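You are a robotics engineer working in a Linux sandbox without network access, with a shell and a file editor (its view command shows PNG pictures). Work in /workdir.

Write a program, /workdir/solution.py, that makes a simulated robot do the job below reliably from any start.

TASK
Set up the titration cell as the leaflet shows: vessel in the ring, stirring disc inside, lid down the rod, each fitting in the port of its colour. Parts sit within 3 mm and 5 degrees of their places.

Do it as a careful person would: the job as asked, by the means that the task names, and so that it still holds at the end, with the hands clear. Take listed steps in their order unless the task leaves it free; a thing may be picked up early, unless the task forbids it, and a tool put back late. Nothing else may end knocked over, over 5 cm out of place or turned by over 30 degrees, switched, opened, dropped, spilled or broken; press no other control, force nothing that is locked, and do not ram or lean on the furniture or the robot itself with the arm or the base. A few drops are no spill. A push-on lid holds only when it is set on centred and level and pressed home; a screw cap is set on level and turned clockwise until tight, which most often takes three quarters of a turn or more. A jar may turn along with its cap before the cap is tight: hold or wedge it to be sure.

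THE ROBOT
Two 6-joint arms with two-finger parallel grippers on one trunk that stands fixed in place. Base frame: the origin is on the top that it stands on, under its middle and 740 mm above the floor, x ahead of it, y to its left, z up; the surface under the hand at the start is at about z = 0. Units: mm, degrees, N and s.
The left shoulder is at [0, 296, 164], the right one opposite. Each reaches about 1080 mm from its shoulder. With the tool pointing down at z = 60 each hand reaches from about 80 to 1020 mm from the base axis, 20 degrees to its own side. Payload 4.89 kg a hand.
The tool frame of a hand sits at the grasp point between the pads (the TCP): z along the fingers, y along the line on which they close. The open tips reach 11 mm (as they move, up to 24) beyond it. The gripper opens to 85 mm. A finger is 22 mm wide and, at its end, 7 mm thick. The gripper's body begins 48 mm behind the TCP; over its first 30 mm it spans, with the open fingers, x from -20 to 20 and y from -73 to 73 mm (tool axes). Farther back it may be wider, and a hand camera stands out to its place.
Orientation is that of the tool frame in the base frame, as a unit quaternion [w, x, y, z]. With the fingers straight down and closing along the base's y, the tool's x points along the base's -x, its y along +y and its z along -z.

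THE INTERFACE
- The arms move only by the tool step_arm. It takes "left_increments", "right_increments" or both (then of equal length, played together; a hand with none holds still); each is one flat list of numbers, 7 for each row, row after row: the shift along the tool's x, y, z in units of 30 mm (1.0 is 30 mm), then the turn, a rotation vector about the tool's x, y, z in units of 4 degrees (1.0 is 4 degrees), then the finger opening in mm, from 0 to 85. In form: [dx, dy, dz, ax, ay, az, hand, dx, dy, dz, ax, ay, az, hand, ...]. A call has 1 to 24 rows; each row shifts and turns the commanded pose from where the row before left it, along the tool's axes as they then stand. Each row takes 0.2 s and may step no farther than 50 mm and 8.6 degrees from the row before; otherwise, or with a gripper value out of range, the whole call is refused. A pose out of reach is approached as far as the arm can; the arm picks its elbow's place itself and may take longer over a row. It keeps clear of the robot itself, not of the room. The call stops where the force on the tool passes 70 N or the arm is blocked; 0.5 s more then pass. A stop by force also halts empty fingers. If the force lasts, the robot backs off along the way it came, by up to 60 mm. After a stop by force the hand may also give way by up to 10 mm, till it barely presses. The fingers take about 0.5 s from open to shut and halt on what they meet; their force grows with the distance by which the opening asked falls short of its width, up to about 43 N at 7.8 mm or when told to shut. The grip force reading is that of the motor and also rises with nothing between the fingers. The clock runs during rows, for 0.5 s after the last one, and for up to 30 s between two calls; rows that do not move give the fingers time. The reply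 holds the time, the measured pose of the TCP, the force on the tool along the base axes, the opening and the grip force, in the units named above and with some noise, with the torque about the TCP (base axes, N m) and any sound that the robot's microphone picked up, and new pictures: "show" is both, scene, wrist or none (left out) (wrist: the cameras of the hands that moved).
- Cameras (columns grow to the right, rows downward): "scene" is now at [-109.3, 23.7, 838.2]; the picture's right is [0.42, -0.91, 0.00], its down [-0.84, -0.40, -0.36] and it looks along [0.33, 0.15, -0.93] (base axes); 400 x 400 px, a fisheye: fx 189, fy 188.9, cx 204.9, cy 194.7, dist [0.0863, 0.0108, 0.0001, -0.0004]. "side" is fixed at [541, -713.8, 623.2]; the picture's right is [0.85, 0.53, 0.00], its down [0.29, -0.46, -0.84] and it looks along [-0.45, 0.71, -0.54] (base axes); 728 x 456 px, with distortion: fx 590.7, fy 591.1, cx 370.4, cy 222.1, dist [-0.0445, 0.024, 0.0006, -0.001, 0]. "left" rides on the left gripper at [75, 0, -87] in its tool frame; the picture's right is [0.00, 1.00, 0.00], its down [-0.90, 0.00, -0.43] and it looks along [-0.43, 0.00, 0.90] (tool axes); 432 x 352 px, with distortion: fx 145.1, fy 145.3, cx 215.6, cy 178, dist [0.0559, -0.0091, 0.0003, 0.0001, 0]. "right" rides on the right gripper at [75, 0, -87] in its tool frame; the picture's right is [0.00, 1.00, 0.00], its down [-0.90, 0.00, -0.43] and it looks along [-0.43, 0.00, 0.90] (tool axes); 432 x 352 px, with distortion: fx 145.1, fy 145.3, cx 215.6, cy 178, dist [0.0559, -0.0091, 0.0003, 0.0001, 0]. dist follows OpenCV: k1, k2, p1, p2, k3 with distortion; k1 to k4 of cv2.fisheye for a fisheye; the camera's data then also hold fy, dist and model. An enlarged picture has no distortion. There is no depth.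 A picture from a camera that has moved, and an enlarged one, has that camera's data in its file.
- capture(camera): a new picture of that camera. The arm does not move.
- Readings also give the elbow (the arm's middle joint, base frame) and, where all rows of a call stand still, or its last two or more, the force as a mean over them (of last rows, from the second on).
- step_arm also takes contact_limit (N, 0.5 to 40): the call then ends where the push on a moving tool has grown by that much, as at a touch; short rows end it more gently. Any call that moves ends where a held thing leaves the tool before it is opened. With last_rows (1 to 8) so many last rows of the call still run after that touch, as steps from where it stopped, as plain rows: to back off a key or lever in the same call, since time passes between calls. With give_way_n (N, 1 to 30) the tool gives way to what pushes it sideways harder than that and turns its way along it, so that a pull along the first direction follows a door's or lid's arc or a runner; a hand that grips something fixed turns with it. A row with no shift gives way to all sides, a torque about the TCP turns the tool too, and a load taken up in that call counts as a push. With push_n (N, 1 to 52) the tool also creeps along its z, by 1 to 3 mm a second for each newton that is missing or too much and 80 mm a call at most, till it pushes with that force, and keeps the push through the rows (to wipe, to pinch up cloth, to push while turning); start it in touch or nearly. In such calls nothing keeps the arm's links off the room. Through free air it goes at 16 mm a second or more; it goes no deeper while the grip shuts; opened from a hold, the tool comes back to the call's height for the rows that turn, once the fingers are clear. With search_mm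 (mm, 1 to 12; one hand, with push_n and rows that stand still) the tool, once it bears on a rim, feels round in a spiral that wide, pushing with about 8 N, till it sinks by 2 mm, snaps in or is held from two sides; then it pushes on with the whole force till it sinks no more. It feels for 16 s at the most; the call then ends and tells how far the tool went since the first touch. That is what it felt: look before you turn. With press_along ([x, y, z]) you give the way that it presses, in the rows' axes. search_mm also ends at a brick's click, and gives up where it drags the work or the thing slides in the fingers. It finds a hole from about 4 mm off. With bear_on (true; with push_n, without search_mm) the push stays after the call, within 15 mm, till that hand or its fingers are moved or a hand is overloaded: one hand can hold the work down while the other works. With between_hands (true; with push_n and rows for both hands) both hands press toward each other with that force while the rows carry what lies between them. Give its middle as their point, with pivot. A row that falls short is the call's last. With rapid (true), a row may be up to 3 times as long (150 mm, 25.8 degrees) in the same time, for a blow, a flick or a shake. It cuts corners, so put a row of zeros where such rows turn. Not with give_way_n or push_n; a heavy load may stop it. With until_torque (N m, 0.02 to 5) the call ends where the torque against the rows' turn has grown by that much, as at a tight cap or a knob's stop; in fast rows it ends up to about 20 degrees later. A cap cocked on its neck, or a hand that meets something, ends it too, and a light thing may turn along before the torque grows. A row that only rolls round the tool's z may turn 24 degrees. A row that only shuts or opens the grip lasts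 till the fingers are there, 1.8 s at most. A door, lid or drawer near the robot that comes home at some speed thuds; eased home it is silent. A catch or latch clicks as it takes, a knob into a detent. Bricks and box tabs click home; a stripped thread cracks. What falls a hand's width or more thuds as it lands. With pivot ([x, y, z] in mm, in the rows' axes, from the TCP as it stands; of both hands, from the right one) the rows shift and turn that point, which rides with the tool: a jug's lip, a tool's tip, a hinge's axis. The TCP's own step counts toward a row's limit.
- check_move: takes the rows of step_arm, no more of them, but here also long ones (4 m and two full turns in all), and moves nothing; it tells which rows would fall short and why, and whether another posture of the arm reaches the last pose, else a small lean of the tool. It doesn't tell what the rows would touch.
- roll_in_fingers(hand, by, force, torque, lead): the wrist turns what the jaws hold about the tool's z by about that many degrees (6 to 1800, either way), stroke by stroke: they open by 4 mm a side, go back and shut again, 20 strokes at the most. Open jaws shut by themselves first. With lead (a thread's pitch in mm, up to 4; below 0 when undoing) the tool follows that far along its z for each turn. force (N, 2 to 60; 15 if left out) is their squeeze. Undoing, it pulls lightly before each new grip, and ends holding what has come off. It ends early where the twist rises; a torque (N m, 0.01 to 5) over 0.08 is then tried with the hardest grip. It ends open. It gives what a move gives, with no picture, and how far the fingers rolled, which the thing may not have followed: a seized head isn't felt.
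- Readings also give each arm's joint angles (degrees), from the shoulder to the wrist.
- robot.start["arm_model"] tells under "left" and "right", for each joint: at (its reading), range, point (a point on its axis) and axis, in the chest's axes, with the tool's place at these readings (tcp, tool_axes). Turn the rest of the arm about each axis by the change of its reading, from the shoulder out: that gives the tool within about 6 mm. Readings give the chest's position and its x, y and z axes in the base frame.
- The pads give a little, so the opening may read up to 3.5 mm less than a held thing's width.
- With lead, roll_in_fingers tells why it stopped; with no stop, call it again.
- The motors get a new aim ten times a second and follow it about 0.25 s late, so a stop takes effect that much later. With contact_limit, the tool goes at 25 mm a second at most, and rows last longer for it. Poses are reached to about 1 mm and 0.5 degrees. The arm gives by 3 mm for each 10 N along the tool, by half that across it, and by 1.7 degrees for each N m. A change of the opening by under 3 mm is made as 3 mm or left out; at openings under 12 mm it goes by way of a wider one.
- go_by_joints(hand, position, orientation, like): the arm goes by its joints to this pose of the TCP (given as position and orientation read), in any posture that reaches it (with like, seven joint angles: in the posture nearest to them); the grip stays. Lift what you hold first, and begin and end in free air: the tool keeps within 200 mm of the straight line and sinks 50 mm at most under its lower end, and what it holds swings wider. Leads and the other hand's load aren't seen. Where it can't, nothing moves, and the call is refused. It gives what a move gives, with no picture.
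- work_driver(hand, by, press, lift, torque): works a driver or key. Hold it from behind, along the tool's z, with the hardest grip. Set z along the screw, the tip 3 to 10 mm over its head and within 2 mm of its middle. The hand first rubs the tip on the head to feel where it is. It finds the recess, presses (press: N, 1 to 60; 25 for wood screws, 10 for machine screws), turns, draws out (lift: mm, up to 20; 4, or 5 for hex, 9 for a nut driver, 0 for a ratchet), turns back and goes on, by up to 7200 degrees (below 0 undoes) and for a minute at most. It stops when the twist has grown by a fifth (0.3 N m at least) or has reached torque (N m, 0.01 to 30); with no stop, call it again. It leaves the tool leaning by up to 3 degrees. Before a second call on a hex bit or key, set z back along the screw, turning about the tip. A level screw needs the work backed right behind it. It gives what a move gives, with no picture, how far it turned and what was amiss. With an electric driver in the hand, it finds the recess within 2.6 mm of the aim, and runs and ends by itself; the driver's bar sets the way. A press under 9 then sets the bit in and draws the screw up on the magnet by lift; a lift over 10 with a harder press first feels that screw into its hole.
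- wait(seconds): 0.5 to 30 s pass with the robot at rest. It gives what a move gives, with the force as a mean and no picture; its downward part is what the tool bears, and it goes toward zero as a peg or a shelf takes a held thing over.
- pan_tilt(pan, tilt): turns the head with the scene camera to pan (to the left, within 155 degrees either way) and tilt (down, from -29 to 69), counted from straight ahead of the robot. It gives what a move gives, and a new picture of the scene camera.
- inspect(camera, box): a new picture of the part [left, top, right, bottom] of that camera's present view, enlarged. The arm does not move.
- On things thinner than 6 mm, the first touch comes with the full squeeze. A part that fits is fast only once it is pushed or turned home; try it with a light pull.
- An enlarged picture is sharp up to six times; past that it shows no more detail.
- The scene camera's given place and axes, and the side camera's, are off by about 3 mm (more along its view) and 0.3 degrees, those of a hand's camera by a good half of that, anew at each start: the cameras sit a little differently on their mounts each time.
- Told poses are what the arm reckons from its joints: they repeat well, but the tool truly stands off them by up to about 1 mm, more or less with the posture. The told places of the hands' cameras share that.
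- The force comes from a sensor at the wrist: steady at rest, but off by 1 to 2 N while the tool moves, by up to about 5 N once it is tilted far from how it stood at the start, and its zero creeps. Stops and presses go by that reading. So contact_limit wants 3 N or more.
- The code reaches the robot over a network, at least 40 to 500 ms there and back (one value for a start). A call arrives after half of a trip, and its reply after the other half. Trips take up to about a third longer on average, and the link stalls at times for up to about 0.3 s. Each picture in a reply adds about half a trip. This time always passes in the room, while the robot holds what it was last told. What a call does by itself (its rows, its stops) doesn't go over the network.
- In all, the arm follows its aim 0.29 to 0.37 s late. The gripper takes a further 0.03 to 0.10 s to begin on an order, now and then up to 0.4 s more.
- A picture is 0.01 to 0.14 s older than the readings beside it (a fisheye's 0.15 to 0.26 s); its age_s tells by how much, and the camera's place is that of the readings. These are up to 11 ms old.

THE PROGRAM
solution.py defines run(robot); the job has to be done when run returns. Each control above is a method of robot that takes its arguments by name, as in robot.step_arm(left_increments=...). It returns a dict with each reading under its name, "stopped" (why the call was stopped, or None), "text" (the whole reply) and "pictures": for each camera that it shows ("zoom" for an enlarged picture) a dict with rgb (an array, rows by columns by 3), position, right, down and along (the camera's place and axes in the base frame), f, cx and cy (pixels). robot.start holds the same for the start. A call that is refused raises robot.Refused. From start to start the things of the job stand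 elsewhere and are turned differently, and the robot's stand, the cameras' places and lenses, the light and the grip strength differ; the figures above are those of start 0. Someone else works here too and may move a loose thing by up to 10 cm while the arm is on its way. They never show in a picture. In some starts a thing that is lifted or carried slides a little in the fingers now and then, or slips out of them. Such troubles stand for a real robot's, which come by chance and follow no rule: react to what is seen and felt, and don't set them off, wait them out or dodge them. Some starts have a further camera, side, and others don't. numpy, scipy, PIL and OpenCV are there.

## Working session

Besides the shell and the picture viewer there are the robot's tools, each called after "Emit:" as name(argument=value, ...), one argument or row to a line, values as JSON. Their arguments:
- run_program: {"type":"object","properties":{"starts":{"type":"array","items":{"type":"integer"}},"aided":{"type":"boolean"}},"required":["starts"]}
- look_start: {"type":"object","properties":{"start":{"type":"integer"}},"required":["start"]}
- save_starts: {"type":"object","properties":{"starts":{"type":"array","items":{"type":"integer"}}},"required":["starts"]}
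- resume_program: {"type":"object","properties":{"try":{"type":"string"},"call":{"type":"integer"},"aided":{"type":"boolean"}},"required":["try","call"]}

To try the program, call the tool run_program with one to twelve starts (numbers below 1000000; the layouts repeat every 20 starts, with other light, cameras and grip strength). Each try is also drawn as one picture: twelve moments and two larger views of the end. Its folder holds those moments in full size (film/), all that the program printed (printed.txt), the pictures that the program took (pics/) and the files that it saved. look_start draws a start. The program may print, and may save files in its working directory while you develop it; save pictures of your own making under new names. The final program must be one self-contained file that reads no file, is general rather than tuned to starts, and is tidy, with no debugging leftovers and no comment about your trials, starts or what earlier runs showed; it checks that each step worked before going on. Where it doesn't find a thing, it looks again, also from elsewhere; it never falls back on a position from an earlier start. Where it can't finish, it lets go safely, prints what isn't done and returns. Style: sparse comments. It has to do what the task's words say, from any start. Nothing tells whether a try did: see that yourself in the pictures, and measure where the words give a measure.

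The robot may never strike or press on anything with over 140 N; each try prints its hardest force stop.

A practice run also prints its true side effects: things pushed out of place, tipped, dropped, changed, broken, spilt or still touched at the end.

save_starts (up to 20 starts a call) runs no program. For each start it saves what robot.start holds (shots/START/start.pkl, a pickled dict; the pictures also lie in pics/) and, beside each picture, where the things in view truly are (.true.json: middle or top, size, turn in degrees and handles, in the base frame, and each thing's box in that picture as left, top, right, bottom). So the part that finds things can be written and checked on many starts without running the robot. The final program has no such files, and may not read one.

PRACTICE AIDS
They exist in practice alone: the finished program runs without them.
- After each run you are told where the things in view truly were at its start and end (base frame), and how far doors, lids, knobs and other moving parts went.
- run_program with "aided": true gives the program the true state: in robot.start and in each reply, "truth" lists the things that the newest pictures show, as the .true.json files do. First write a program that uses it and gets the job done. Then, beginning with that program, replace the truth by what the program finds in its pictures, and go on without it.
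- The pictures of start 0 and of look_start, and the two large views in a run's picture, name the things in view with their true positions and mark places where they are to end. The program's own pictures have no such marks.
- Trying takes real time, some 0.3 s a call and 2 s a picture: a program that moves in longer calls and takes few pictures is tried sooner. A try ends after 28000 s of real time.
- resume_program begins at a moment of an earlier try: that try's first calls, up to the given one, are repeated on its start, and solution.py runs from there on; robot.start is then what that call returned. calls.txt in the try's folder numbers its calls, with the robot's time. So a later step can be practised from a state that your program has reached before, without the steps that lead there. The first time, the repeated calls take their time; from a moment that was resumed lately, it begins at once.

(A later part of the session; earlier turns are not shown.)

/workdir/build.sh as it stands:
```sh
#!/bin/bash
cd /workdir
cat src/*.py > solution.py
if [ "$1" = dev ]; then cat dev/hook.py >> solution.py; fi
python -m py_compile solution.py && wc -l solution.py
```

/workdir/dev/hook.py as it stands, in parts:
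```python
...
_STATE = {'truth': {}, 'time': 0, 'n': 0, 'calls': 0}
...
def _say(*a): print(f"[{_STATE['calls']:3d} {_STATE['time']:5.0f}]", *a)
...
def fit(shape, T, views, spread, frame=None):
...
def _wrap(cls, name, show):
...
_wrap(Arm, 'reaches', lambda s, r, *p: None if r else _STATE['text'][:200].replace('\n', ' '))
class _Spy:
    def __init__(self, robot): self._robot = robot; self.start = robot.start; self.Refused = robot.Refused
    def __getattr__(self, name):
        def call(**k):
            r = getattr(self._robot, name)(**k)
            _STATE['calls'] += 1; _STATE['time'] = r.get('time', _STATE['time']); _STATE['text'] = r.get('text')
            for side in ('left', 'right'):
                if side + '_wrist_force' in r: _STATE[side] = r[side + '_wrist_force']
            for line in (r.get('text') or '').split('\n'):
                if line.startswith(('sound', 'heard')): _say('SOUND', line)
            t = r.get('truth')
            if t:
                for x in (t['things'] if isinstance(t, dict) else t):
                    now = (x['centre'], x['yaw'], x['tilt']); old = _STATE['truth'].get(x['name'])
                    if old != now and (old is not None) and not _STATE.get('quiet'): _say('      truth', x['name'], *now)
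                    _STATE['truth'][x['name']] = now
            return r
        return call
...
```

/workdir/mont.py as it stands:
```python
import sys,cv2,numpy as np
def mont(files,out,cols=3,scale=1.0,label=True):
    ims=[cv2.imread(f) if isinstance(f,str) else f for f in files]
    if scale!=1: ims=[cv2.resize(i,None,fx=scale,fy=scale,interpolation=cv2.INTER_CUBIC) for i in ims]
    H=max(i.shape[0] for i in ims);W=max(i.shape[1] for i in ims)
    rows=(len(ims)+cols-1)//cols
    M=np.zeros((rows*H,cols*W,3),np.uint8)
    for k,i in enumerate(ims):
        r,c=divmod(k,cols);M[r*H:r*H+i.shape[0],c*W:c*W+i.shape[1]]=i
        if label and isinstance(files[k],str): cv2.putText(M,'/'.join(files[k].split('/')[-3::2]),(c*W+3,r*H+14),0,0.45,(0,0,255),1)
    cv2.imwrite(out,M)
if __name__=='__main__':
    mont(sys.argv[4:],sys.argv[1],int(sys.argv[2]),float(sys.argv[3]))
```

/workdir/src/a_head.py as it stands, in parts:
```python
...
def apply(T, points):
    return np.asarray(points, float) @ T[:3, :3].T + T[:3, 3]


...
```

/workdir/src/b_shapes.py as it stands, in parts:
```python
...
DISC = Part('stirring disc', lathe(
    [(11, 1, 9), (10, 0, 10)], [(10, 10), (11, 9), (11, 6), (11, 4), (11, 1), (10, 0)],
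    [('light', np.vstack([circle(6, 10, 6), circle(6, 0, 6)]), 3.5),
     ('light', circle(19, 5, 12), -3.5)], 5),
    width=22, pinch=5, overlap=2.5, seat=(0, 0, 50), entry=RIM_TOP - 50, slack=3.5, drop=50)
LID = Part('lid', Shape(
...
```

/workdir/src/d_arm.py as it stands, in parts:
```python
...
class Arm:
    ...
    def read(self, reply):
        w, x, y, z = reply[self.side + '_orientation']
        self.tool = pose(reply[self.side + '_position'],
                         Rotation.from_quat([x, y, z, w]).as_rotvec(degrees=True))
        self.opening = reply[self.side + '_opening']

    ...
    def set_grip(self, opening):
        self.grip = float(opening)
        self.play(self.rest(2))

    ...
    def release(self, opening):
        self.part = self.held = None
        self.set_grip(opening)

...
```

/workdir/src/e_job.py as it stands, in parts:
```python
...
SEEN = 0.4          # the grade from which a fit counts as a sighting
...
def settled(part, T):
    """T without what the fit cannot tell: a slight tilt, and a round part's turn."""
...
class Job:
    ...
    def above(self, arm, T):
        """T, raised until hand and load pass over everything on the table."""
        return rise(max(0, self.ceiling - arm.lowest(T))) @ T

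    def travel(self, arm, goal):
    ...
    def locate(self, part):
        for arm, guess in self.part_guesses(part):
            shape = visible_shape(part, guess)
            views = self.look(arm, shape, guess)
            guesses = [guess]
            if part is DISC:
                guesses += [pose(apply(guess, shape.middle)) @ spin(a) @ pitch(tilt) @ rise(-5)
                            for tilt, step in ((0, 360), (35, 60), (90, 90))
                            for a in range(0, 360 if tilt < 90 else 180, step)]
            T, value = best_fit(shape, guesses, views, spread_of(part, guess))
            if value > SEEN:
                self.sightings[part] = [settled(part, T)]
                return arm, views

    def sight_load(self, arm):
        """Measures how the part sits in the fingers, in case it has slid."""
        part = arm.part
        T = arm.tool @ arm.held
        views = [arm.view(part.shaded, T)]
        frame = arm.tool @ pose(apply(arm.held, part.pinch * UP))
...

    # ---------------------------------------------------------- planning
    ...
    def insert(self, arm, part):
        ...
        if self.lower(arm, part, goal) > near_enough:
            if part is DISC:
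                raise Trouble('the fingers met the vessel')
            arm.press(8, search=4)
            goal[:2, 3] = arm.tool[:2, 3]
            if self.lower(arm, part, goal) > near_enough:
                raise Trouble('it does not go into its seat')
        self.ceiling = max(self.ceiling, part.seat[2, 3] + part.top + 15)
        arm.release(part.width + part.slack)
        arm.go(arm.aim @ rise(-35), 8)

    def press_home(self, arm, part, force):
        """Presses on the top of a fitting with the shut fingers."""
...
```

```bash
cd /workdir; cat runs/019_start18/printed.txt | cut -c1-200 | head -150
```

```text
[ 19    31] calibrate left [0.37, 0.31, 0.63, -0.01, -0.01, -0.0] cell [354.2  10.3   0.   -0.   -0.  159.5] (3.3s)
[ 27    40] scan vessel False [377.3 312.6   8.3] g0.73 [472.7 614.9  12.7] g0.16 (0.7s)
[ 27    40] scan stirring disc False [312.8 312.4  10. ] g0.97 [ 275.1 -169.3   11.2] g0.72 (5.5s)
[ 27    40] scan lid False [350.9 170.5  27.5] g0.86 [331.5 184.5  31.9] g0.18 (3.4s)
[ 31    54]   fit#30 locate v[11, 12] g0.77 at [378.8 312.5   8.2] tilt 0.6 hd -0.0 moved [ 0.9  0.1 -0.1]
[ 31    54] locate vessel [378.5 312.8   8.2   0.    0.    0. ] g0.77 #30 (9.9s)
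[ 32    54] plan_grasp vessel tool [378.5 312.8  73.8] tilt 0 lean 0 roll -5 (0.5s)
[ 35    60]   fit#31 pick v[13] g0.87 at [378.9 313.2   7.5] tilt 0.3 hd -0.0 moved [ 0.2  0.4 -0.7]
[ 35    60]   fit#32 pick v[11, 12, 13] g0.78 at [378.2 313.    8. ] tilt 0.0 hd 0.0 moved [-0.2  0.2 -0.2]
[ 38    67] take vessel opening 59.8 (0.0s)
[ 42    72]   fit#33 sight_load v[14] g0.75 at [378.2 313.9 173.7] tilt 0.8 hd 0.1 moved [ 1.   0.7  0.4 -0.1 -0.8  0. ]
[ 42    72]   fit#34 sight_load v[14] g0.59 at [389.2 313.6 178.5] tilt 8.9 hd 0.1 moved [-1.2  0.4 -3.6  0.  -8.9  0. ]
[ 46    77]   fit#35 find_cell v[15, 16] g0.86 at [354.8  10.5   0. ] tilt 0.0 hd 159.4 moved [0.5 0.2 0. ]
[ 50    84]   fit#36 sight_load v[17] g0.80 at [356.8  10.4  68.5] tilt 0.6 hd -65.6 moved [ 0.9  0.4  0.3 -0.1 -0.3  0. ]
[ 50    84]   fit#37 sight_load v[17] g0.83 at [356.7  10.4  69. ] tilt 0.8 hd -65.6 moved [ 1.1  0.5 -0.3 -0.  -0.5  0. ]
[ 51    84]   fit#38 insert v[18] g0.90 at [354.3  10.3   0. ] tilt 0.0 hd 159.4 moved [-0.5 -0.2  0. ]
[ 51    84]   fit#39 insert v[18] g0.90 at [354.3  10.3   0. ] tilt 0.0 hd 159.4 moved [-0.5 -0.2  0. ]
[ 53    89] lower vessel left -0.2 xy [ 0.7 -0.3] F [-0.7, 1.1, 3.7] (0.0s)
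[ 60    98]   fit#40 find_cell v[19, 20] g0.82 at [354.5  10.4   0. ] tilt 0.0 hd 159.6 moved [0.2 0.1 0. ]
[ 60    98]   fit#41 offset_from_seat v[19, 20] g0.78 at [354.5  10.5  46.2] tilt 0.5 hd 159.6 moved [0.3 0.2 0.2]
[ 60    98] offset_from_seat vessel [ 0.  -0.   0.2  0.3 -0.4  0. ] (0.2s)
[ 64   103] locate stirring disc [312.7 312.2   7.3   0.    0.    0. ] g0.91 #51 (0.5s)
[ 65   103] plan_grasp stirring disc tool [312.7 312.2  33.5] tilt 0 lean 0 roll -6 (0.2s)
[ 68   111]   fit#52 pick v[23] g0.91 at [312.  312.4   8.5] tilt 0.1 hd -0.0 moved [-0.7  0.2  1.2]
[ 68   111]   fit#53 pick v[21, 22, 23] g0.89 at [312.5 312.3   7.4] tilt 0.0 hd 0.0 moved [-0.2  0.1  0.2]
[ 71   118] take stirring disc opening 22.0 (0.0s)
[ 75   123]   fit#54 sight_load v[24] g0.70 at [312.  312.9 176. ] tilt 0.1 hd -0.1 moved [ 0.3  0.7 -0.2 -0.   0.   0. ]
[ 75   123]   fit#55 sight_load v[24] g0.55 at [315.8 312.9 175.6] tilt 28.9 hd -0.1 moved [ -1.1   0.7   0.8   0.  -28.9  -0. ]
[ 79   128]   fit#56 find_cell v[25, 26] g0.83 at [354.6  10.5   0. ] tilt 0.0 hd 159.4 moved [0.2 0.1 0. ]
[ 83   133]   fit#57 sight_load v[27] g0.71 at [355.3  11.7 132.9] tilt 0.1 hd -65.6 moved [ 1.   0.7 -0.   0.  -0.2  0. ]
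[ 83   133]   fit#58 sight_load v[27] g0.59 at [356.8   8.3 132.7] tilt 29.0 hd -65.6 moved [ -0.3   0.6   0.7  -0.  -29.3  -0. ]
[ 84   133]   fit#59 insert v[28] g0.84 at [354.7  10.6   0. ] tilt 0.0 hd 159.2 moved [ 0.   0.1 -0. ]
[ 84   133]   fit#60 insert v[28] g0.84 at [354.6  10.6   0. ] tilt 0.0 hd 159.2 moved [-0.   0.1 -0. ]
[ 86   139] lower stirring disc left -1.7 xy [0.7 0.1] F [0.2, 0.2, 0.3] (0.0s)
[ 93   147]   fit#61 find_cell v[29, 30] g0.59 at [354.5  10.6   0. ] tilt 0.0 hd 159.6 moved [-0.1 -0.   0. ]
[ 93   147]   fit#62 offset_from_seat v[29, 30] g0.16 at [369.4  10.1  50.3] tilt 0.0 hd 159.6 moved [14.8 -0.5  0.3]
[ 93   147] offset_from_seat stirring disc None (0.2s)
stirring disc: it is not seen in its seat
[105   161] scan stirring disc False [ 276.1 -168.5   11.7] g0.73 [276.5 243.3  11. ] g0.59 (5.8s)
[105   161] scan lid False [351.  170.4  27.3] g0.85 [331.8 185.   31. ] g0.17 (3.4s)
[113   183] locate stirring disc [276.2 242.2   3.9   0.3  74.8   0. ] g0.48 #104 (11.0s)
[114   183] plan_grasp stirring disc tool [286.4 242.   27.9] tilt 15 lean 60 roll 8 (0.1s)
[117   191]   fit#105 pick v[41] g0.42 at [276.3 240.8   4.3] tilt 77.2 hd 0.1 moved [ 0.2 -1.3  0.2]
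[117   191]   fit#106 pick v[39, 40, 41] g0.37 at [276.  242.7   3.7] tilt 74.8 hd 0.7 moved [-0.1  0.6 -0.3]
[118   195] play stopped in row 13 (left hand): the force on the tool changed by as much as was asked; the commanded pose now l {'contact_limit': 5} at [287.7 243.5  32.1] F [-0.2, 0.7, 1.0] (0.0s)
stirring disc: a finger met something
[125   203] locate stirring disc [275.7 234.3   6.6  -1.2  75.5   0. ] g0.46 #116 (0.6s)
[126   203] plan_grasp stirring disc tool [286.2 234.8  28.3] tilt 15 lean 60 roll 9 (0.1s)
[129   212]   fit#117 pick v[44] g0.37 at [275.6 232.2   6.5] tilt 78.3 hd -0.1 moved [-0.1 -2.1 -0.3]
[129   212]   fit#118 pick v[42, 43, 44] g0.38 at [275.4 235.3   6.3] tilt 75.5 hd 0.7 moved [-0.3  1.1 -0.2]
[130   216] play stopped in row 13 (left hand): the force on the tool changed by as much as was asked; the commanded pose now l {'contact_limit': 5} at [287.5 235.5  32.3] F [-0.5, 0.1, 1.4] (0.0s)
stirring disc: a finger met something
[137   224] locate stirring disc [276.5 233.6   3.   -1.3  75.4   0. ] g0.45 #128 (0.6s)
stirring disc: there is no way to take hold of it
Not done: stirring disc, lid, septum plug, dosing tip, platinum electrode, drying tube
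views 47 cpu 29
```

View /workdir/runs/019_start18/film.png

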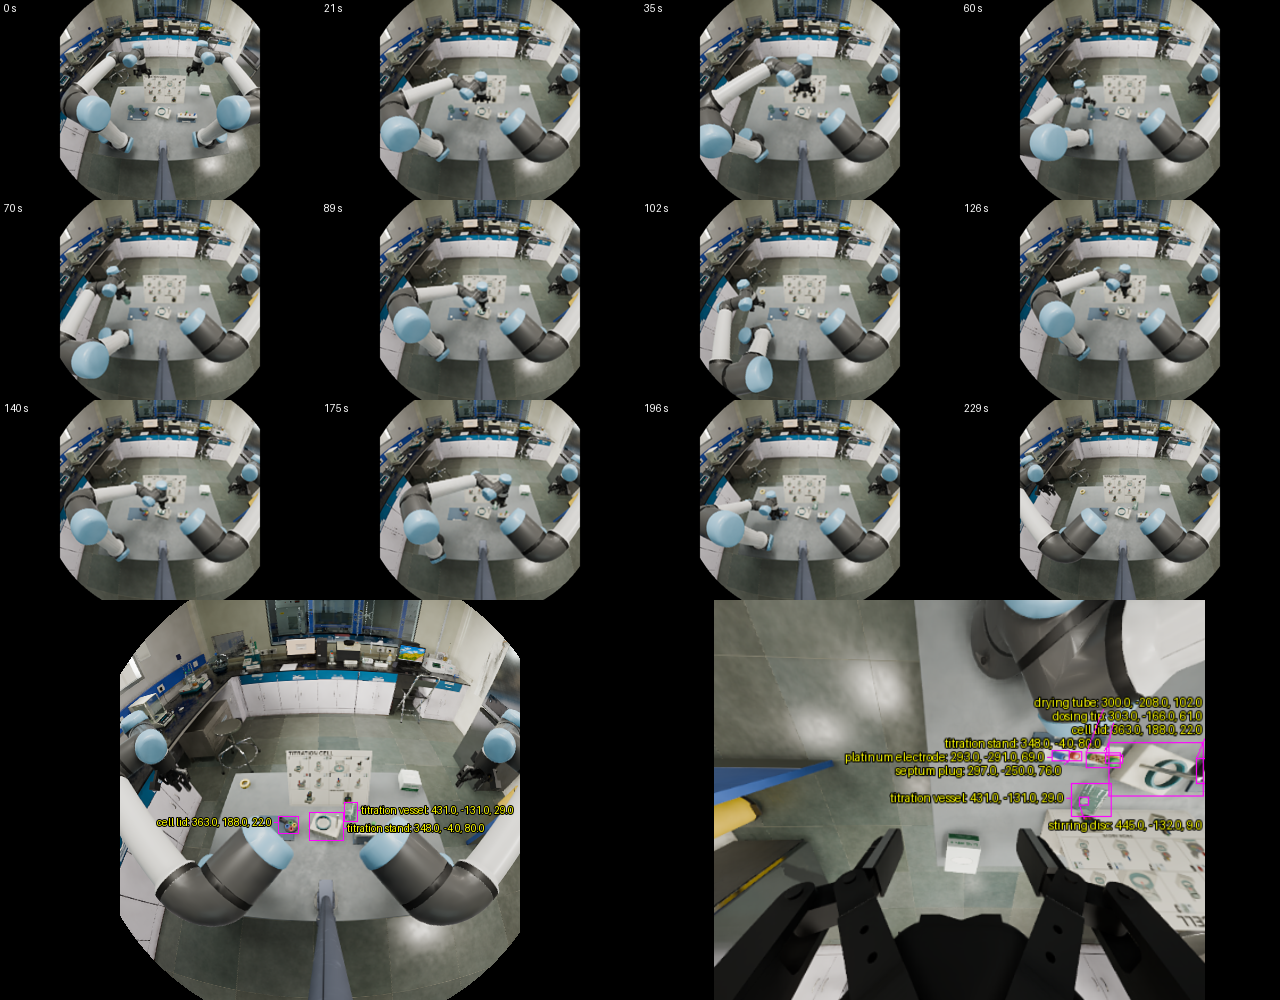

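```bash
cd /workdir && python dev/rv.py 019:57,60,62,v31,v32,104; sed -n 80,98p runs/019_start18/calls.txt | cut -c1-250
```

```text
80 128.3 s check_move
81 129.9 s step_arm
82 132.7 s step_arm
83 132.9 s inspect
84 133.1 s inspect
85 134.5 s step_arm
86 139.1 s step_arm
87 140.3 s step_arm
88 142.3 s step_arm
89 143.7 s step_arm
90 145.1 s step_arm
91 145.2 s inspect
92 146.6 s step_arm
93 146.7 s inspect
94 150.3 s step_arm
95 150.4 s inspect
96 152.0 s step_arm
97 152.1 s inspect
98 155.4 s step_arm
```

View /workdir/v/a.png

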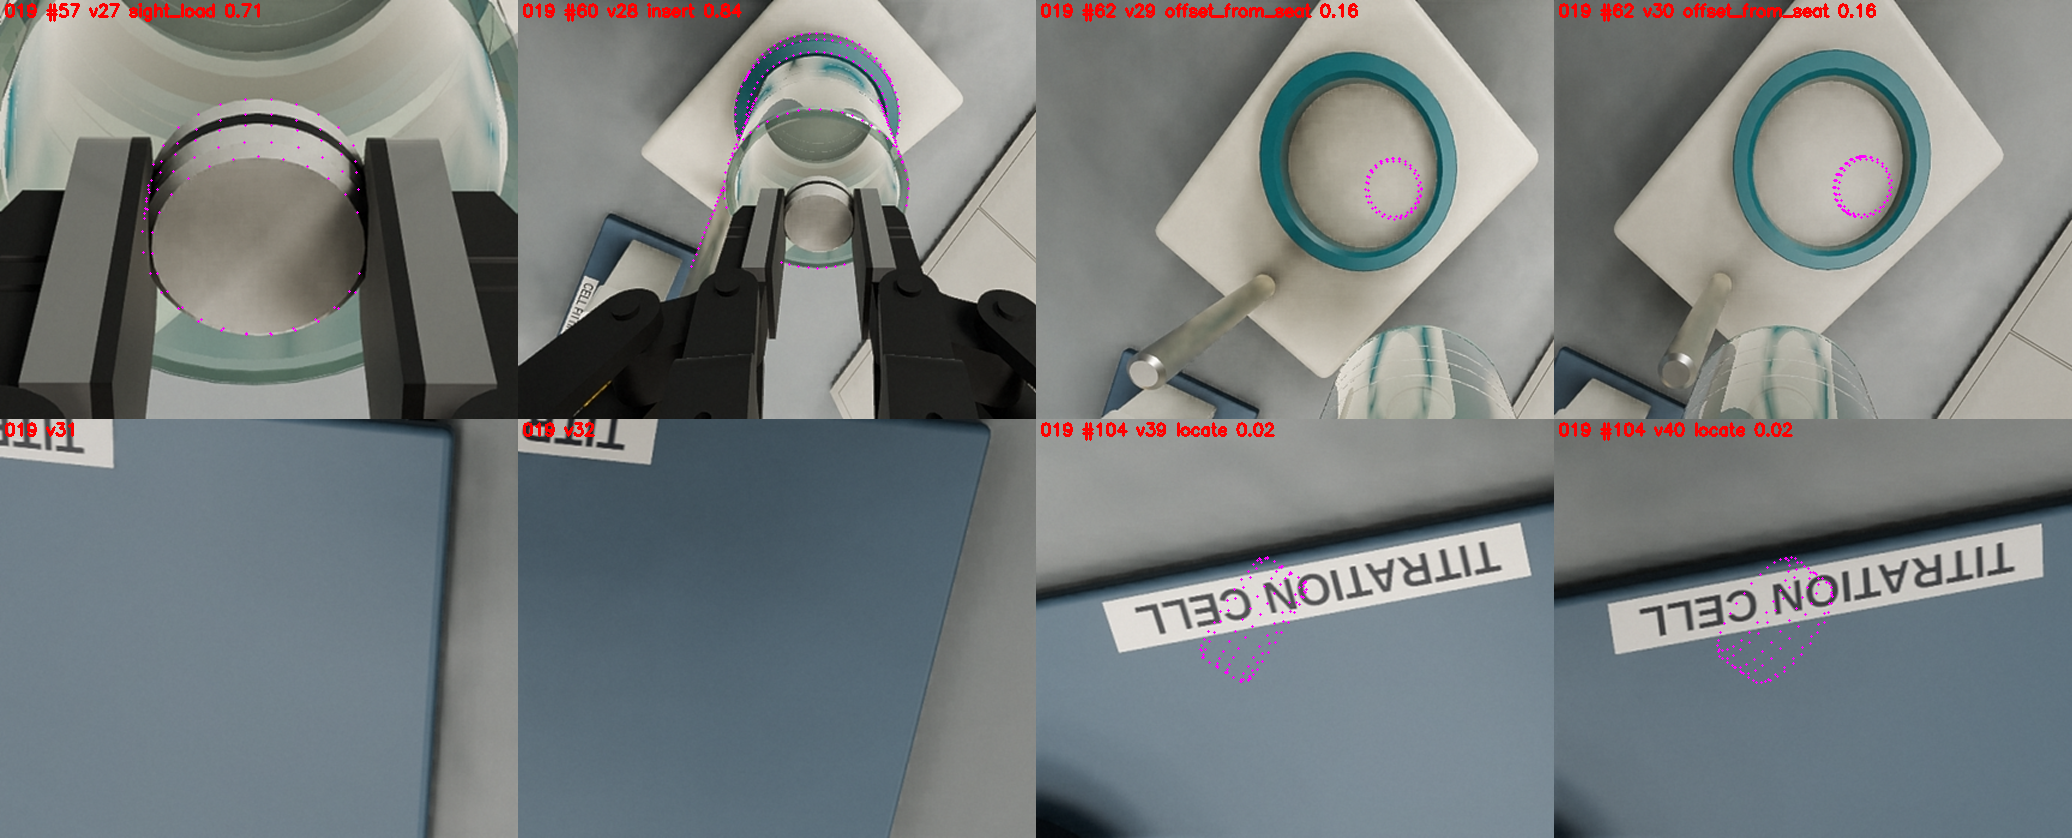

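```bash
cd /workdir && python - <<'EOF'
b=open('src/b_shapes.py').read()
b=b.replace("slack=3.5, drop=50)","slack=3.5, drop=56)")
open('src/b_shapes.py','w').write(b)
e=open('src/e_job.py').read()
e=e.replace('''        kept, value = fit(part.shaded, T, views, (0.5, 0.3, 0.5, 0.2, 0.5, 0.3), frame)
        slid, better = fit(part.shaded, T, views, (4, 0.3, 6, 0.2, 8, 0.3), frame)
        arm.held = inv(arm.tool) @ (slid if better > max(value + 0.1, SEEN) else kept)
''','''        kept, value = fit(part.shaded, T, views, (0.4, 0, 0.4, 0, 0.3, 0), frame)
        slid, better = fit(part.shaded, T, views, (4, 0, 6, 0, 8, 0), frame)
        if better > max(value + 0.12, SEEN):
            arm.held = inv(arm.tool) @ slid
''')
e=e.replace('''        arm.release(part.width + part.slack)
''','''        arm.release(part.width + part.slack)
        if part is DISC:
            arm.set_grip(15)
''')
e=e.replace('''            if value > SEEN:
                self.sightings[part] = [settled(part, T)]''','''            if value > (0.6 if part is DISC else SEEN):
                self.sightings[part] = [settled(part, T)]''')
open('src/e_job.py','w').write(e)
h=open('dev/hook.py').read()
old=h[h.index("                    now = (x['centre']"):h.index("            return r\n        return call")]
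new='''                    c = np.array(x['centre'], float); tag = 'base'
                    for arm in _STATE.get('arms', []):
                        if arm.part and arm.part.name in x['name'] and arm.side + '_position' in r:
                            w, i, j, k_ = r[arm.side + '_orientation']
                            c = Rotation.from_quat([i, j, k_, w]).inv().apply(c - r[arm.side + '_position']); tag = 'HAND'
                        elif arm.part and arm.part.name in x['name']: tag = None
                    if tag is None: continue
                    old = _STATE['truth'].get(x['name'])
                    if old is None or old[2] != tag or norm(old[0] - c) > 1.6 or abs(old[1] - x['tilt']) > 1.5:
                        if old is not None: _say('      truth', x['name'], tag, c, x['yaw'], x['tilt'])
                        _STATE['truth'][x['name']] = (c, x['tilt'], tag)
'''
h=h.replace(old,new)
h=h.replace("class _Spy:","_wrap(Arm, '__init__', lambda s, r, *a: _STATE.setdefault('arms', []).append(s))\nclass _Spy:")
open('dev/hook.py','w').write(h)
EOF
./build.sh dev
```

```text
1162 solution.py
```

Emit:
run_program(
  starts=[18],
  aided=true,
)

```text
start 18: the program ran to its end; ended at 603 s after 387 calls; force stops 0; side effects: none; picture: runs/020_start18/film.png
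truly, at the start (base frame, mm): titration stand middle [348.0, -4.0, 80.0], turned 160.0 degrees; titration vessel middle [378.0, 312.0, 48.0], turned -89.0 degrees; stirring disc middle [312.0, 312.0, 13.0], turned -89.0 degrees; cell lid middle [363.0, 188.0, 22.0], turned -35.0 degrees; septum plug middle [297.0, -250.0, 76.0], turned -95.0 degrees; dosing tip middle [303.0, -166.0, 61.0], turned -95.0 degrees; platinum electrode middle [293.0, -291.0, 69.0], turned -95.0 degrees; drying tube middle [300.0, -208.0, 102.0], turned -95.0 degrees; titration cell leaflet middle [573.0, -20.0, 133.0], turned -91.0 degrees; cell parts holder middle [350.0, 252.0, 4.0], turned -89.0 degrees; fitting holder middle [294.0, -228.0, 37.0], turned -95.0 degrees; lens wipe box middle [640.0, -510.0, 35.0], turned -97.0 degrees
truly, at the end (base frame, mm): titration stand middle [349.0, -13.0, 80.0], turned 156.0 degrees; titration vessel middle [355.0, 0.0, 86.0], turned -136.0 degrees; stirring disc middle [356.0, 3.0, 55.0], turned -107.0 degrees; cell lid middle [346.0, -20.0, 133.0], turned 156.0 degrees; septum plug middle [371.0, 6.0, 140.0], turned -121.0 degrees; dosing tip middle [304.0, -166.0, 61.0], turned -94.0 degrees; platinum electrode middle [294.0, -292.0, 69.0], turned -94.0 degrees; drying tube middle [300.0, -208.0, 102.0], turned -94.0 degrees
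d [ 6.  -6.5  0.7]
[294   474] scan septum plug False [399.2  37.2  73.8] g0.22 (0.3s)
[294   474] scan dosing tip False [ 304.4 -166.6   75. ] g0.72 [ 300.8 -208.4   72.7] g0.42 (0.5s)
[294   474] scan platinum electrode False [ 294.3 -292.4   74.1] g0.83 (0.3s)
[294   474] scan drying tube False [ 301.1 -208.3   74. ] g0.67 (0.3s)
[298   480]   fit#167 locate v[101, 102] g0.00 at [400.2  38.2  73.7] tilt 0.4 hd -0.0 moved [ 1.   1.  -0.2]
[298   480] scan septum plug True  (0.5s)
[310   494] scan septum plug False  (0.4s)
[310   494] scan septum plug True  (0.5s)
[319   510] scan septum plug False [397.9 -21.8  73.7] g0.19 [466.7 -99.3  73.8] g0.13 (0.2s)
[323   515]   fit#177 locate v[113, 114] g0.00 at [402.8 -17.7  73.5] tilt 0.8 hd -0.0 moved [ 4.7  4.1 -0.2]
[327   519]   fit#178 locate v[115, 116] g0.10 at [ 474.7 -108.    71.5] tilt 1.5 hd -0.0 moved [ 8.  -8.9 -2.2]
[327   519] scan septum plug True [ 499.9 -125.7   10.7] g0.25 (0.6s)
[331   523]   fit#183 locate v[117, 118] g0.08 at [ 498.9 -123.4   11.5] tilt 101.6 hd 67.2 moved [-1.6  2.6  0.4]
septum plug: it is not to be found
[336   534]   fit#184 locate v[119, 120] g0.00 at [397.3 -24.2  73.3] tilt 0.5 hd -0.0 moved [-0.6 -2.4 -0.4]
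[340   538]   fit#185 locate v[121, 122] g0.07 at [ 474.6 -106.4   71.7] tilt 1.1 hd 0.0 moved [ 7.9 -7.2 -2. ]
[348   546] scan septum plug False [399.4  36.8  73.8] g0.21 (0.3s)
[348   546] scan dosing tip False [ 304.4 -166.8   75.1] g0.72 [ 300.8 -208.5   72.7] g0.43 (0.4s)
[348   546] scan platinum electrode False [ 294.2 -292.4   74.2] g0.84 (0.2s)
[348   546] scan drying tube False [ 301.  -208.3   74.1] g0.68 (0.2s)
[352   553]   fit#199 locate v[127, 128] g0.00 at [401.1  34.3  73.8] tilt 0.4 hd -0.0 moved [ 1.6 -2.6 -0. ]
[352   553] scan septum plug True  (0.3s)
[364   567] scan septum plug False  (0.4s)
[364   567] scan septum plug True  (0.5s)
[373   583] scan septum plug False [398.7 -21.5  73.8] g0.19 [466.5 -98.7  74. ] g0.12 (0.2s)
[377   588]   fit#207 locate v[139, 140] g0.01 at [402.4 -21.4  74.1] tilt 0.6 hd 0.0 moved [3.6 0.1 0.3]
[381   592]   fit#208 locate v[141, 142] g0.10 at [ 475.  -108.1   71.5] tilt 1.8 hd 0.0 moved [ 8.4 -9.6 -2.5]
[381   592] scan septum plug True [ 502.  -125.7   14.1] g0.23 (0.8s)
[385   597]   fit#213 locate v[143, 144] g0.11 at [ 493.5 -124.2   22.8] tilt 112.2 hd 78.8 moved [-9.4  1.3  7.4]
septum plug: it is not to be found
Not done: septum plug, dosing tip, platinum electrode, drying tube
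views 145 cpu 40
```

```bash
cd /workdir; cat runs/020_start18/printed.txt | cut -c1-200 | tail -n +18 | head -190
```

```text
[ 51    83]   fit#38 insert v[18] g0.87 at [354.3  10.4   0. ] tilt 0.0 hd 159.4 moved [-0.2  0.   0. ]
[ 51    83]   fit#39 insert v[18] g0.87 at [354.3  10.4   0. ] tilt 0.0 hd 159.5 moved [-0.2  0.   0. ]
[ 53    87] play stopped in row 9 (left hand): the force on the tool changed by as much as was asked; the commanded pose now li {'contact_limit': 5} at [353.9   9.5 123.2] F [-0.1, -0.9, -1.2] (0.0s)
[ 53    87] lower vessel left 11.6 xy [-0.4 -0.9] F [-0.1, -0.9, -1.2] (0.0s)
[ 55   107] play stopped in row 2 (left hand): the force on the tool changed by as much as was asked; the commanded pose now li {'contact_limit': 5} at [354.8   9.4 110.9] F [0.9, 0.3, 1.1] (0.0s)
[ 55   107] lower vessel left -0.7 xy [0.1 0.1] F [0.9, 0.3, 1.1] (0.0s)
[ 56   108]       truth titration vessel base [354.  10.  86.] -137.0 0
[ 62   115]   fit#40 find_cell v[19, 20] g0.84 at [355.2  10.5   0. ] tilt 0.0 hd 158.8 moved [0.9 0.1 0. ]
[ 62   115]   fit#41 offset_from_seat v[19, 20] g0.82 at [355.9  12.   45. ] tilt 0.5 hd 158.8 moved [ 0.5  1.1 -1. ]
[ 62   115] offset_from_seat vessel [-0.1 -1.6 -1.  -0.5  0.1  0. ] (0.2s)
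[ 66   121] locate stirring disc [312.3 312.    8.8   0.    0.    0. ] g0.91 #51 (0.7s)
[ 67   121] plan_grasp stirring disc tool [312.3 312.   35.1] tilt 0 lean 0 roll -6 (0.2s)
[ 70   129]   fit#52 pick v[23] g0.91 at [312.  312.4   8.8] tilt 0.3 hd -0.0 moved [-0.3  0.4 -0.1]
[ 70   129]   fit#53 pick v[21, 22, 23] g0.89 at [312.4 312.3   8.1] tilt 0.0 hd -0.0 moved [ 0.   0.4 -0.7]
[ 73   135] take stirring disc opening 22.0 (0.0s)
[ 74   137]       truth stirring disc HAND [ 0.8 -0.4 21.2] -89.0 0
[ 77   140]   fit#54 sight_load v[24] g0.43 at [312.7 312.3 175.6] tilt 0.2 hd 0.1 moved [ 0.1  0.  -0.1  0.  -0.1  0. ]
[ 77   140]   fit#55 sight_load v[24] g0.59 at [316.6 312.4 175.4] tilt 28.8 hd 0.1 moved [ -1.3   0.    0.8   0.  -29.   -0. ]
[ 82   146]   fit#56 find_cell v[25, 26] g0.82 at [355.   10.6   0. ] tilt 0.0 hd 159.0 moved [-0.2  0.1  0. ]
[ 84   148]       truth stirring disc HAND [ 1.2 -0.3 20.9] -100.0 29
[ 86   151]   fit#57 sight_load v[27] g0.50 at [354.   10.9 132.2] tilt 0.0 hd -21.2 moved [ 0.2  0.   0.5 -0.  -0.1 -0. ]
[ 86   151]   fit#58 sight_load v[27] g0.49 at [355.3  10.4 134.5] tilt 10.1 hd -21.2 moved [  0.9   0.   -1.8   0.  -10.3   0. ]
[ 87   151]   fit#59 insert v[28] g0.72 at [354.9  10.8   0. ] tilt 0.0 hd 159.2 moved [-0.2  0.2  0. ]
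[ 87   151]   fit#60 insert v[28] g0.70 at [355.  11.   0.] tilt 0.0 hd 159.1 moved [-0.1  0.4  0. ]
[ 89   157] lower stirring disc left -1.4 xy [-0.4  0.3] F [-2.1, 0.0, 2.2] (0.0s)
[ 90   158]       truth titration vessel base [356.   9.  87.] -135.0 2
[ 90   158]       truth stirring disc base [355.  13.  56.] -105.0 2
[ 91   159]       truth titration vessel base [355.  10.  86.] -136.0 0
[ 91   159]       truth stirring disc base [356.  14.  55.] -106.0 0
[ 97   166]   fit#61 find_cell v[29, 30] g0.77 at [355.3  10.4   0. ] tilt 0.0 hd 158.8 moved [ 0.3 -0.6  0. ]
[ 97   166]   fit#62 offset_from_seat v[29, 30] g0.85 at [356.4  14.9  50.2] tilt 0.0 hd 158.8 moved [1.2 4.5 0.2]
[ 97   166] offset_from_seat stirring disc [ 0.5 -4.6  0.2  0.   0.   0. ] (0.2s)
[101   170]   fit#63 locate v[31, 32] g0.92 at [351.7 170.9  27.5] tilt 0.3 hd -35.2 moved [ 0.9  0.5 -0.2]
[101   170] locate lid [351.7 170.9  27.5   0.    0.  -35.2] g0.92 #63 (0.3s)
[102   170] plan_grasp lid tool [351.7 170.9  31.4] tilt 0 lean 0 roll 75 (0.4s)
[105   180]   fit#64 pick v[33] g0.92 at [351.4 170.9  27.3] tilt 0.2 hd -35.2 moved [-0.3 -0.  -0.2]
[105   180]   fit#65 pick v[31, 32, 33] g0.92 at [351.6 170.9  27.3] tilt 0.0 hd -35.2 moved [-0.  -0.  -0.1]
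[108   188] take lid opening 70.0 (0.0s)
[109   189]       truth cell lid HAND [-20.4  -0.8   9.6] -35.0 0
[110   191]       truth cell lid HAND [-14.6  -3.5 133.2] -4.0 0
[110   191] play stopped in row 5 (left hand): the held thing left the tool; the commanded pose is now the measured one {} at [351.5 170.6 155.2] F [-0.1, 0.2, 0.0] (0.0s)
[111   193]       truth cell lid base [363. 180.  22.] -4.0 0
lid: it slipped out of the fingers
[116   199]   fit#66 locate v[34, 35] g0.11 at [358.5 167.7  28.6] tilt 4.1 hd -33.2 moved [ 6.5 -2.9  1.3]
[124   207] scan lid False [361.8 159.2  27.5] g0.87 [363.8 184.1  28.8] g0.16 (4.2s)
[128   216]   fit#73 locate v[40, 41] g0.88 at [362.2 159.8  29. ] tilt 1.4 hd -4.3 moved [0.3 0.6 1.5]
[128   216] locate lid [362.  159.8  29.    0.    0.   -4.3] g0.88 #73 (4.8s)
[129   216] plan_grasp lid tool [362.  159.8  32.9] tilt 0 lean 0 roll 107 (0.4s)
[132   226]   fit#74 pick v[42] g0.90 at [362.4 159.9  27.2] tilt 0.3 hd -4.2 moved [ 0.4  0.1 -1.7]
[132   226]   fit#75 pick v[40, 41, 42] g0.88 at [362.3 159.5  28. ] tilt 0.0 hd -4.3 moved [ 0.3 -0.2 -1. ]
[135   234] take lid opening 70.0 (0.0s)
[136   235]       truth cell lid HAND [-21.1  -0.3  10.8] -4.0 0
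[139   238]   fit#76 sight_load v[43] g0.60 at [362.  159.4 195.4] tilt 0.3 hd -4.1 moved [ 0.2 -0.  -0.4  0.   0.1  0. ]
[139   238]   fit#77 sight_load v[43] g0.63 at [362.2 162.6 190.8] tilt 2.4 hd -4.1 moved [-3.3 -0.   4.2  0.  -2.6  0. ]
[141   246]       truth cell lid HAND [-21.9   1.1  10.2] 159.0 0
[144   247]   fit#78 find_cell v[44, 45] g0.80 at [355.4  10.6   0. ] tilt 0.0 hd 159.0 moved [0.1 0.2 0. ]
[148   251]   fit#79 sight_load v[46] g0.66 at [355.7  11.8 177.7] tilt 0.1 hd 158.7 moved [ 0.8  0.   0.7 -0.  -0.   0. ]
[148   251]   fit#80 sight_load v[46] g0.65 at [355.1  10.3 175.4] tilt 1.7 hd 158.7 moved [-1.1  0.   3.  -0.  -1.7 -0. ]
[149   251]   fit#81 insert v[47] g0.86 at [355.   10.1   0. ] tilt 0.0 hd 159.0 moved [-0.3 -0.5 -0. ]
[149   251]   fit#82 insert v[47] g0.86 at [355.1  10.2   0. ] tilt 0.0 hd 159.0 moved [-0.3 -0.4 -0. ]
[151   257]       truth cell lid HAND [-20.3   0.4   3.8] 159.0 19
[151   257] play stopped in row 17 (left hand): the force on the tool changed by as much as was asked; the commanded pose now l {'contact_limit': 5} at [354.9  10.1 154.8] F [-0.1, 0.2, -0.7] (0.0s)
[151   257] lower lid left 12.9 xy [-0.2 -0.1] F [-0.1, 0.2, -0.7] (0.0s)
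[152   270]       truth titration stand base [349. -12.  80.] 158.0 0
[152   270]       truth titration vessel base [354.   0.  86.] -136.0 0
[152   270]       truth stirring disc base [355.   4.  55.] -106.0 0
[152   270]       truth cell lid HAND [-20.8   0.6   4.9] 159.0 15
[153   271] play stopped in row 3 (left hand): the force on the tool changed by as much as was asked; the commanded pose now li {'contact_limit': 5} at [351.6   0.5 150.7] F [2.3, -3.3, -0.4] (0.0s)
[153   271] lower lid left 8.8 xy [-0.4 -0.1] F [2.3, -3.3, -0.4] (0.0s)
lid: it does not go into its seat
[156   274]   fit#83 sight_load v[48] g0.31 at [351.2   1.5 195.8] tilt 0.3 hd 158.2 moved [-0.2  0.  -0.7  0.  -0.2 -0. ]
[156   274]   fit#84 sight_load v[48] g0.65 at [351.7   2.9 192.4] tilt 15.9 hd 158.3 moved [ -0.4   0.    2.5  -0.  -15.9  -0. ]
[161   278]   fit#85 find_cell v[49, 50] g0.80 at [355.4   1.8   0. ] tilt 0.0 hd 156.7 moved [ 0.4 -8.4 -0. ]
[163   280]       truth cell lid HAND [-20.2   0.9   4.6] 157.0 2
[165   282]   fit#86 sight_load v[51] g0.78 at [355.7   2.4 179.1] tilt 0.2 hd 156.5 moved [ 0.5  0.   0.3  0.  -0.1  0. ]
[165   282]   fit#87 sight_load v[51] g0.80 at [356.2   3.4 182.6] tilt 3.8 hd 156.5 moved [ 2.9  0.  -2.7  0.   3.5  0. ]
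[166   282]   fit#88 insert v[52] g0.49 at [355.1   2.    0. ] tilt 0.0 hd 156.7 moved [-0.3  0.2  0. ]
[166   282]   fit#89 insert v[52] g0.49 at [355.1   2.    0. ] tilt 0.0 hd 156.7 moved [-0.3  0.2  0. ]
[168   286] play stopped in row 11 (left hand): the force on the tool changed by as much as was asked; the commanded pose now l {'contact_limit': 5} at [353.5  -1.5 169.2] F [-0.7, 0.2, -1.1] (0.0s)
[168   286] lower lid left 25.2 xy [-0.4 -0.7] F [-0.7, 0.2, -1.1] (0.0s)
[169   294]       truth cell lid HAND [-21.4   0.7   4.8] 156.0 0
[169   294] play stopped in row 5 (left hand): it sank and bears again, or is held from two sides; the commanded pose is now th {'push_n': 8, 'press_along': [-0.2692246957210045, -0.001111375407021622
[170   295] lower lid left -0.5 xy [0.1 0.2] F [-0.7, 1.4, 2.7] (0.0s)
[171   297]       truth cell lid base [346. -20. 133.] 156.0 0
[177   304]   fit#90 find_cell v[53, 54] g0.77 at [356.2   0.2   0. ] tilt 0.0 hd 155.8 moved [ 1.  -1.8  0. ]
[177   304]   fit#91 offset_from_seat v[53, 54] g0.91 at [355.7   0.1 138.2] tilt 0.2 hd 156.2 moved [-0.4 -0.   0.2]
[177   304] offset_from_seat lid [ 0.4  0.2  0.2 -0.2  0.1  0.4] (0.3s)
[188   326] calibrate right [-0.89, -1.63, -2.33, -0.19, 0.2, 0.11] cell [355.4  -1.   -0.   -0.   -0.  156.3] (0.4s)
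[196   336] scan septum plug False [ 297.3 -250.2   73.9] g0.90 [391.7  26.9  74.2] g0.30 (0.4s)
[196   336] scan dosing tip False [ 304.  -166.7   75.2] g0.70 [ 300.4 -208.5   73. ] g0.42 (0.6s)
[196   336] scan platinum electrode False [ 293.9 -292.1   74.2] g0.82 (0.3s)
[196   336] scan drying tube False [ 300.6 -208.2   74.3] g0.68 (0.3s)
[200   342]   fit#111 locate v[63, 64] g0.89 at [ 297.4 -249.7   74.1] tilt 0.8 hd 0.0 moved [0.1 0.6 0.2]
[200   342] locate septum plug [ 297.3 -249.6   74.1    0.     0.     0. ] g0.89 #111 (2.2s)
[201   342] plan_grasp septum plug tool [ 297.3 -249.6  101.1] tilt 0 lean 0 roll -51 (0.7s)
[204   349]   fit#112 pick v[65] g0.89 at [ 297.2 -249.8   73.9] tilt 1.0 hd -0.0 moved [-0.1 -0.3 -0.2]
[204   349]   fit#113 pick v[63, 64, 65] g0.85 at [ 297.3 -249.7   73.7] tilt 0.0 hd -0.0 moved [ 0.  -0.1 -0.4]
[207   355] take septum plug opening 16.1 (0.0s)
[208   357]       truth septum plug HAND [ 0.4  0.4 24.7] -97.0 0
[211   360]   fit#114 sight_load v[66] g0.50 at [ 297.4 -250.3  187.6] tilt 0.3 hd -0.1 moved [ 0.3 -0.   0.3 -0.  -0.  -0. ]
[211   360]   fit#115 sight_load v[66] g0.56 at [ 298.1 -249.1  185.5] tilt 1.5 hd -0.1 moved [-1.4  0.   2.4 -0.   1.7 -0. ]
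[215   365]   fit#116 find_cell v[67, 68] g0.84 at [355.   -1.4   0. ] tilt 0.0 hd 156.3 moved [-0.4 -0.4  0. ]
[219   369]   fit#117 sight_load v[69] g0.53 at [371.1   5.  158.9] tilt 0.4 hd -23.8 moved [-0.1 -0.   0.1  0.   0.2  0. ]
[219   369]   fit#118 sight_load v[69] g0.63 at [372.2   5.8 156.8] tilt 1.9 hd -23.8 moved [-1.7 -0.   2.1  0.   1.7  0. ]
[220   369]   fit#119 insert v[70] g0.84 at [355.2  -0.9   0. ] tilt 0.0 hd 156.2 moved [ 0.1  0.4 -0. ]
[220   369]   fit#120 insert v[70] g0.84 at [355.2  -0.9   0. ] tilt 0.0 hd 156.2 moved [0.1 0.4 0. ]
[222   373] play stopped in row 9 (right hand): the force on the tool changed by as much as was asked; the commanded pose now l {'contact_limit': 5} at [371.1   5.9 176.5] F [-0.8, 0.6, 0.7] (0.0s)
[224   376] lower septum plug left 5.6 xy [-0.   0.8] F [1.0, 0.5, 2.9] (0.0s)
[225   377]       truth septum plug base [371.   6. 146.] -121.0 0
[229   384] play stopped in row 6 (right hand): the force on the tool changed by as much as was asked; the commanded pose now l {'contact_limit': 5} at [371.4   5.1 185.8] F [-1.2, 0.5, 1.8] (0.0s)
[230   389]       truth septum plug base [372.   7. 140.] -121.0 0
septum plug: the right arm did not get where it was going
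[236   396]   fit#121 locate v[71, 72] g0.00 at [ 300.3 -249.4   73.3] tilt 1.0 hd -0.0 moved [ 2.9  0.2 -0.3]
[244   405] scan septum plug False [399.7  37.   73.9] g0.21 (0.2s)
[244   405] scan dosing tip False [ 304.3 -166.8   74.9] g0.71 [ 300.7 -208.5   72.5] g0.43 (0.5s)
[244   405] scan platinum electrode False [ 294.3 -292.4   73.9] g0.82 (0.3s)
[244   405] scan drying tube False [ 301.  -208.3   73.9] g0.69 (0.3s)
[248   412]   fit#135 locate v[77, 78] g0.00 at [401.8  33.2  73.8] tilt 0.4 hd 0.0 moved [ 2.  -3.9 -0.1]
[248   412] scan septum plug True  (0.5s)
[260   426] scan septum plug False  (0.4s)
[260   426] scan septum plug True  (0.5s)
[269   441] scan septum plug False [398.5 -22.   73.8] g0.19 [466.1 -99.2  74.1] g0.15 (0.2s)
[273   446]   fit#145 locate v[89, 90] g0.00 at [402.8 -21.3  73.6] tilt 1.3 hd 0.0 moved [ 4.1  0.8 -0.2]
[277   450]   fit#146 locate v[91, 92] g0.04 at [ 462.7 -108.3   75.4] tilt 0.4 hd 0.0 moved [-3.5 -9.   1.2]
[277   450] scan septum plug True  (0.5s)
septum plug: it is not to be found
[282   462]   fit#151 locate v[93, 94] g0.00 at [397.5 -24.1  72.9] tilt 0.7 hd 0.0 moved [-0.9 -2.1 -0.9]
[286   465]   fit#152 locate v[95, 96] g0.08 at [ 472.1 -105.7   74.9] tilt 0.3 hd 0.0 moved [ 6.  -6.5  0.7]
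[294   474] scan septum plug False [399.2  37.2  73.8] g0.22 (0.3s)
[294   474] scan dosing tip False [ 304.4 -166.6   75. ] g0.72 [ 300.8 -208.4   72.7] g0.42 (0.5s)
[294   474] scan platinum electrode False [ 294.3 -292.4   74.1] g0.83 (0.3s)
[294   474] scan drying tube False [ 301.1 -208.3   74. ] g0.67 (0.3s)
[298   480]   fit#167 locate v[101, 102] g0.00 at [400.2  38.2  73.7] tilt 0.4 hd -0.0 moved [ 1.   1.  -0.2]
[298   480] scan septum plug True  (0.5s)
[310   494] scan septum plug False  (0.4s)
[310   494] scan septum plug True  (0.5s)
[319   510] scan septum plug False [397.9 -21.8  73.7] g0.19 [466.7 -99.3  73.8] g0.13 (0.2s)
[323   515]   fit#177 locate v[113, 114] g0.00 at [402.8 -17.7  73.5] tilt 0.8 hd -0.0 moved [ 4.7  4.1 -0.2]
[327   519]   fit#178 locate v[115, 116] g0.10 at [ 474.7 -108.    71.5] tilt 1.5 hd -0.0 moved [ 8.  -8.9 -2.2]
[327   519] scan septum plug True [ 499.9 -125.7   10.7] g0.25 (0.6s)
[331   523]   fit#183 locate v[117, 118] g0.08 at [ 498.9 -123.4   11.5] tilt 101.6 hd 67.2 moved [-1.6  2.6  0.4]
septum plug: it is not to be found
[336   534]   fit#184 locate v[119, 120] g0.00 at [397.3 -24.2  73.3] tilt 0.5 hd -0.0 moved [-0.6 -2.4 -0.4]
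[340   538]   fit#185 locate v[121, 122] g0.07 at [ 474.6 -106.4   71.7] tilt 1.1 hd 0.0 moved [ 7.9 -7.2 -2. ]
[348   546] scan septum plug False [399.4  36.8  73.8] g0.21 (0.3s)
[348   546] scan dosing tip False [ 304.4 -166.8   75.1] g0.72 [ 300.8 -208.5   72.7] g0.43 (0.4s)
[348   546] scan platinum electrode False [ 294.2 -292.4   74.2] g0.84 (0.2s)
[348   546] scan drying tube False [ 301.  -208.3   74.1] g0.68 (0.2s)
[352   553]   fit#199 locate v[127, 128] g0.00 at [401.1  34.3  73.8] tilt 0.4 hd -0.0 moved [ 1.6 -2.6 -0. ]
[352   553] scan septum plug True  (0.3s)
[364   567] scan septum plug False  (0.4s)
[364   567] scan septum plug True  (0.5s)
[373   583] scan septum plug False [398.7 -21.5  73.8] g0.19 [466.5 -98.7  74. ] g0.12 (0.2s)
[377   588]   fit#207 locate v[139, 140] g0.01 at [402.4 -21.4  74.1] tilt 0.6 hd 0.0 moved [3.6 0.1 0.3]
[381   592]   fit#208 locate v[141, 142] g0.10 at [ 475.  -108.1   71.5] tilt 1.8 hd 0.0 moved [ 8.4 -9.6 -2.5]
[381   592] scan septum plug True [ 502.  -125.7   14.1] g0.23 (0.8s)
[385   597]   fit#213 locate v[143, 144] g0.11 at [ 493.5 -124.2   22.8] tilt 112.2 hd 78.8 moved [-9.4  1.3  7.4]
septum plug: it is not to be found
Not done: septum plug, dosing tip, platinum electrode, drying tube
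views 145 cpu 40
```

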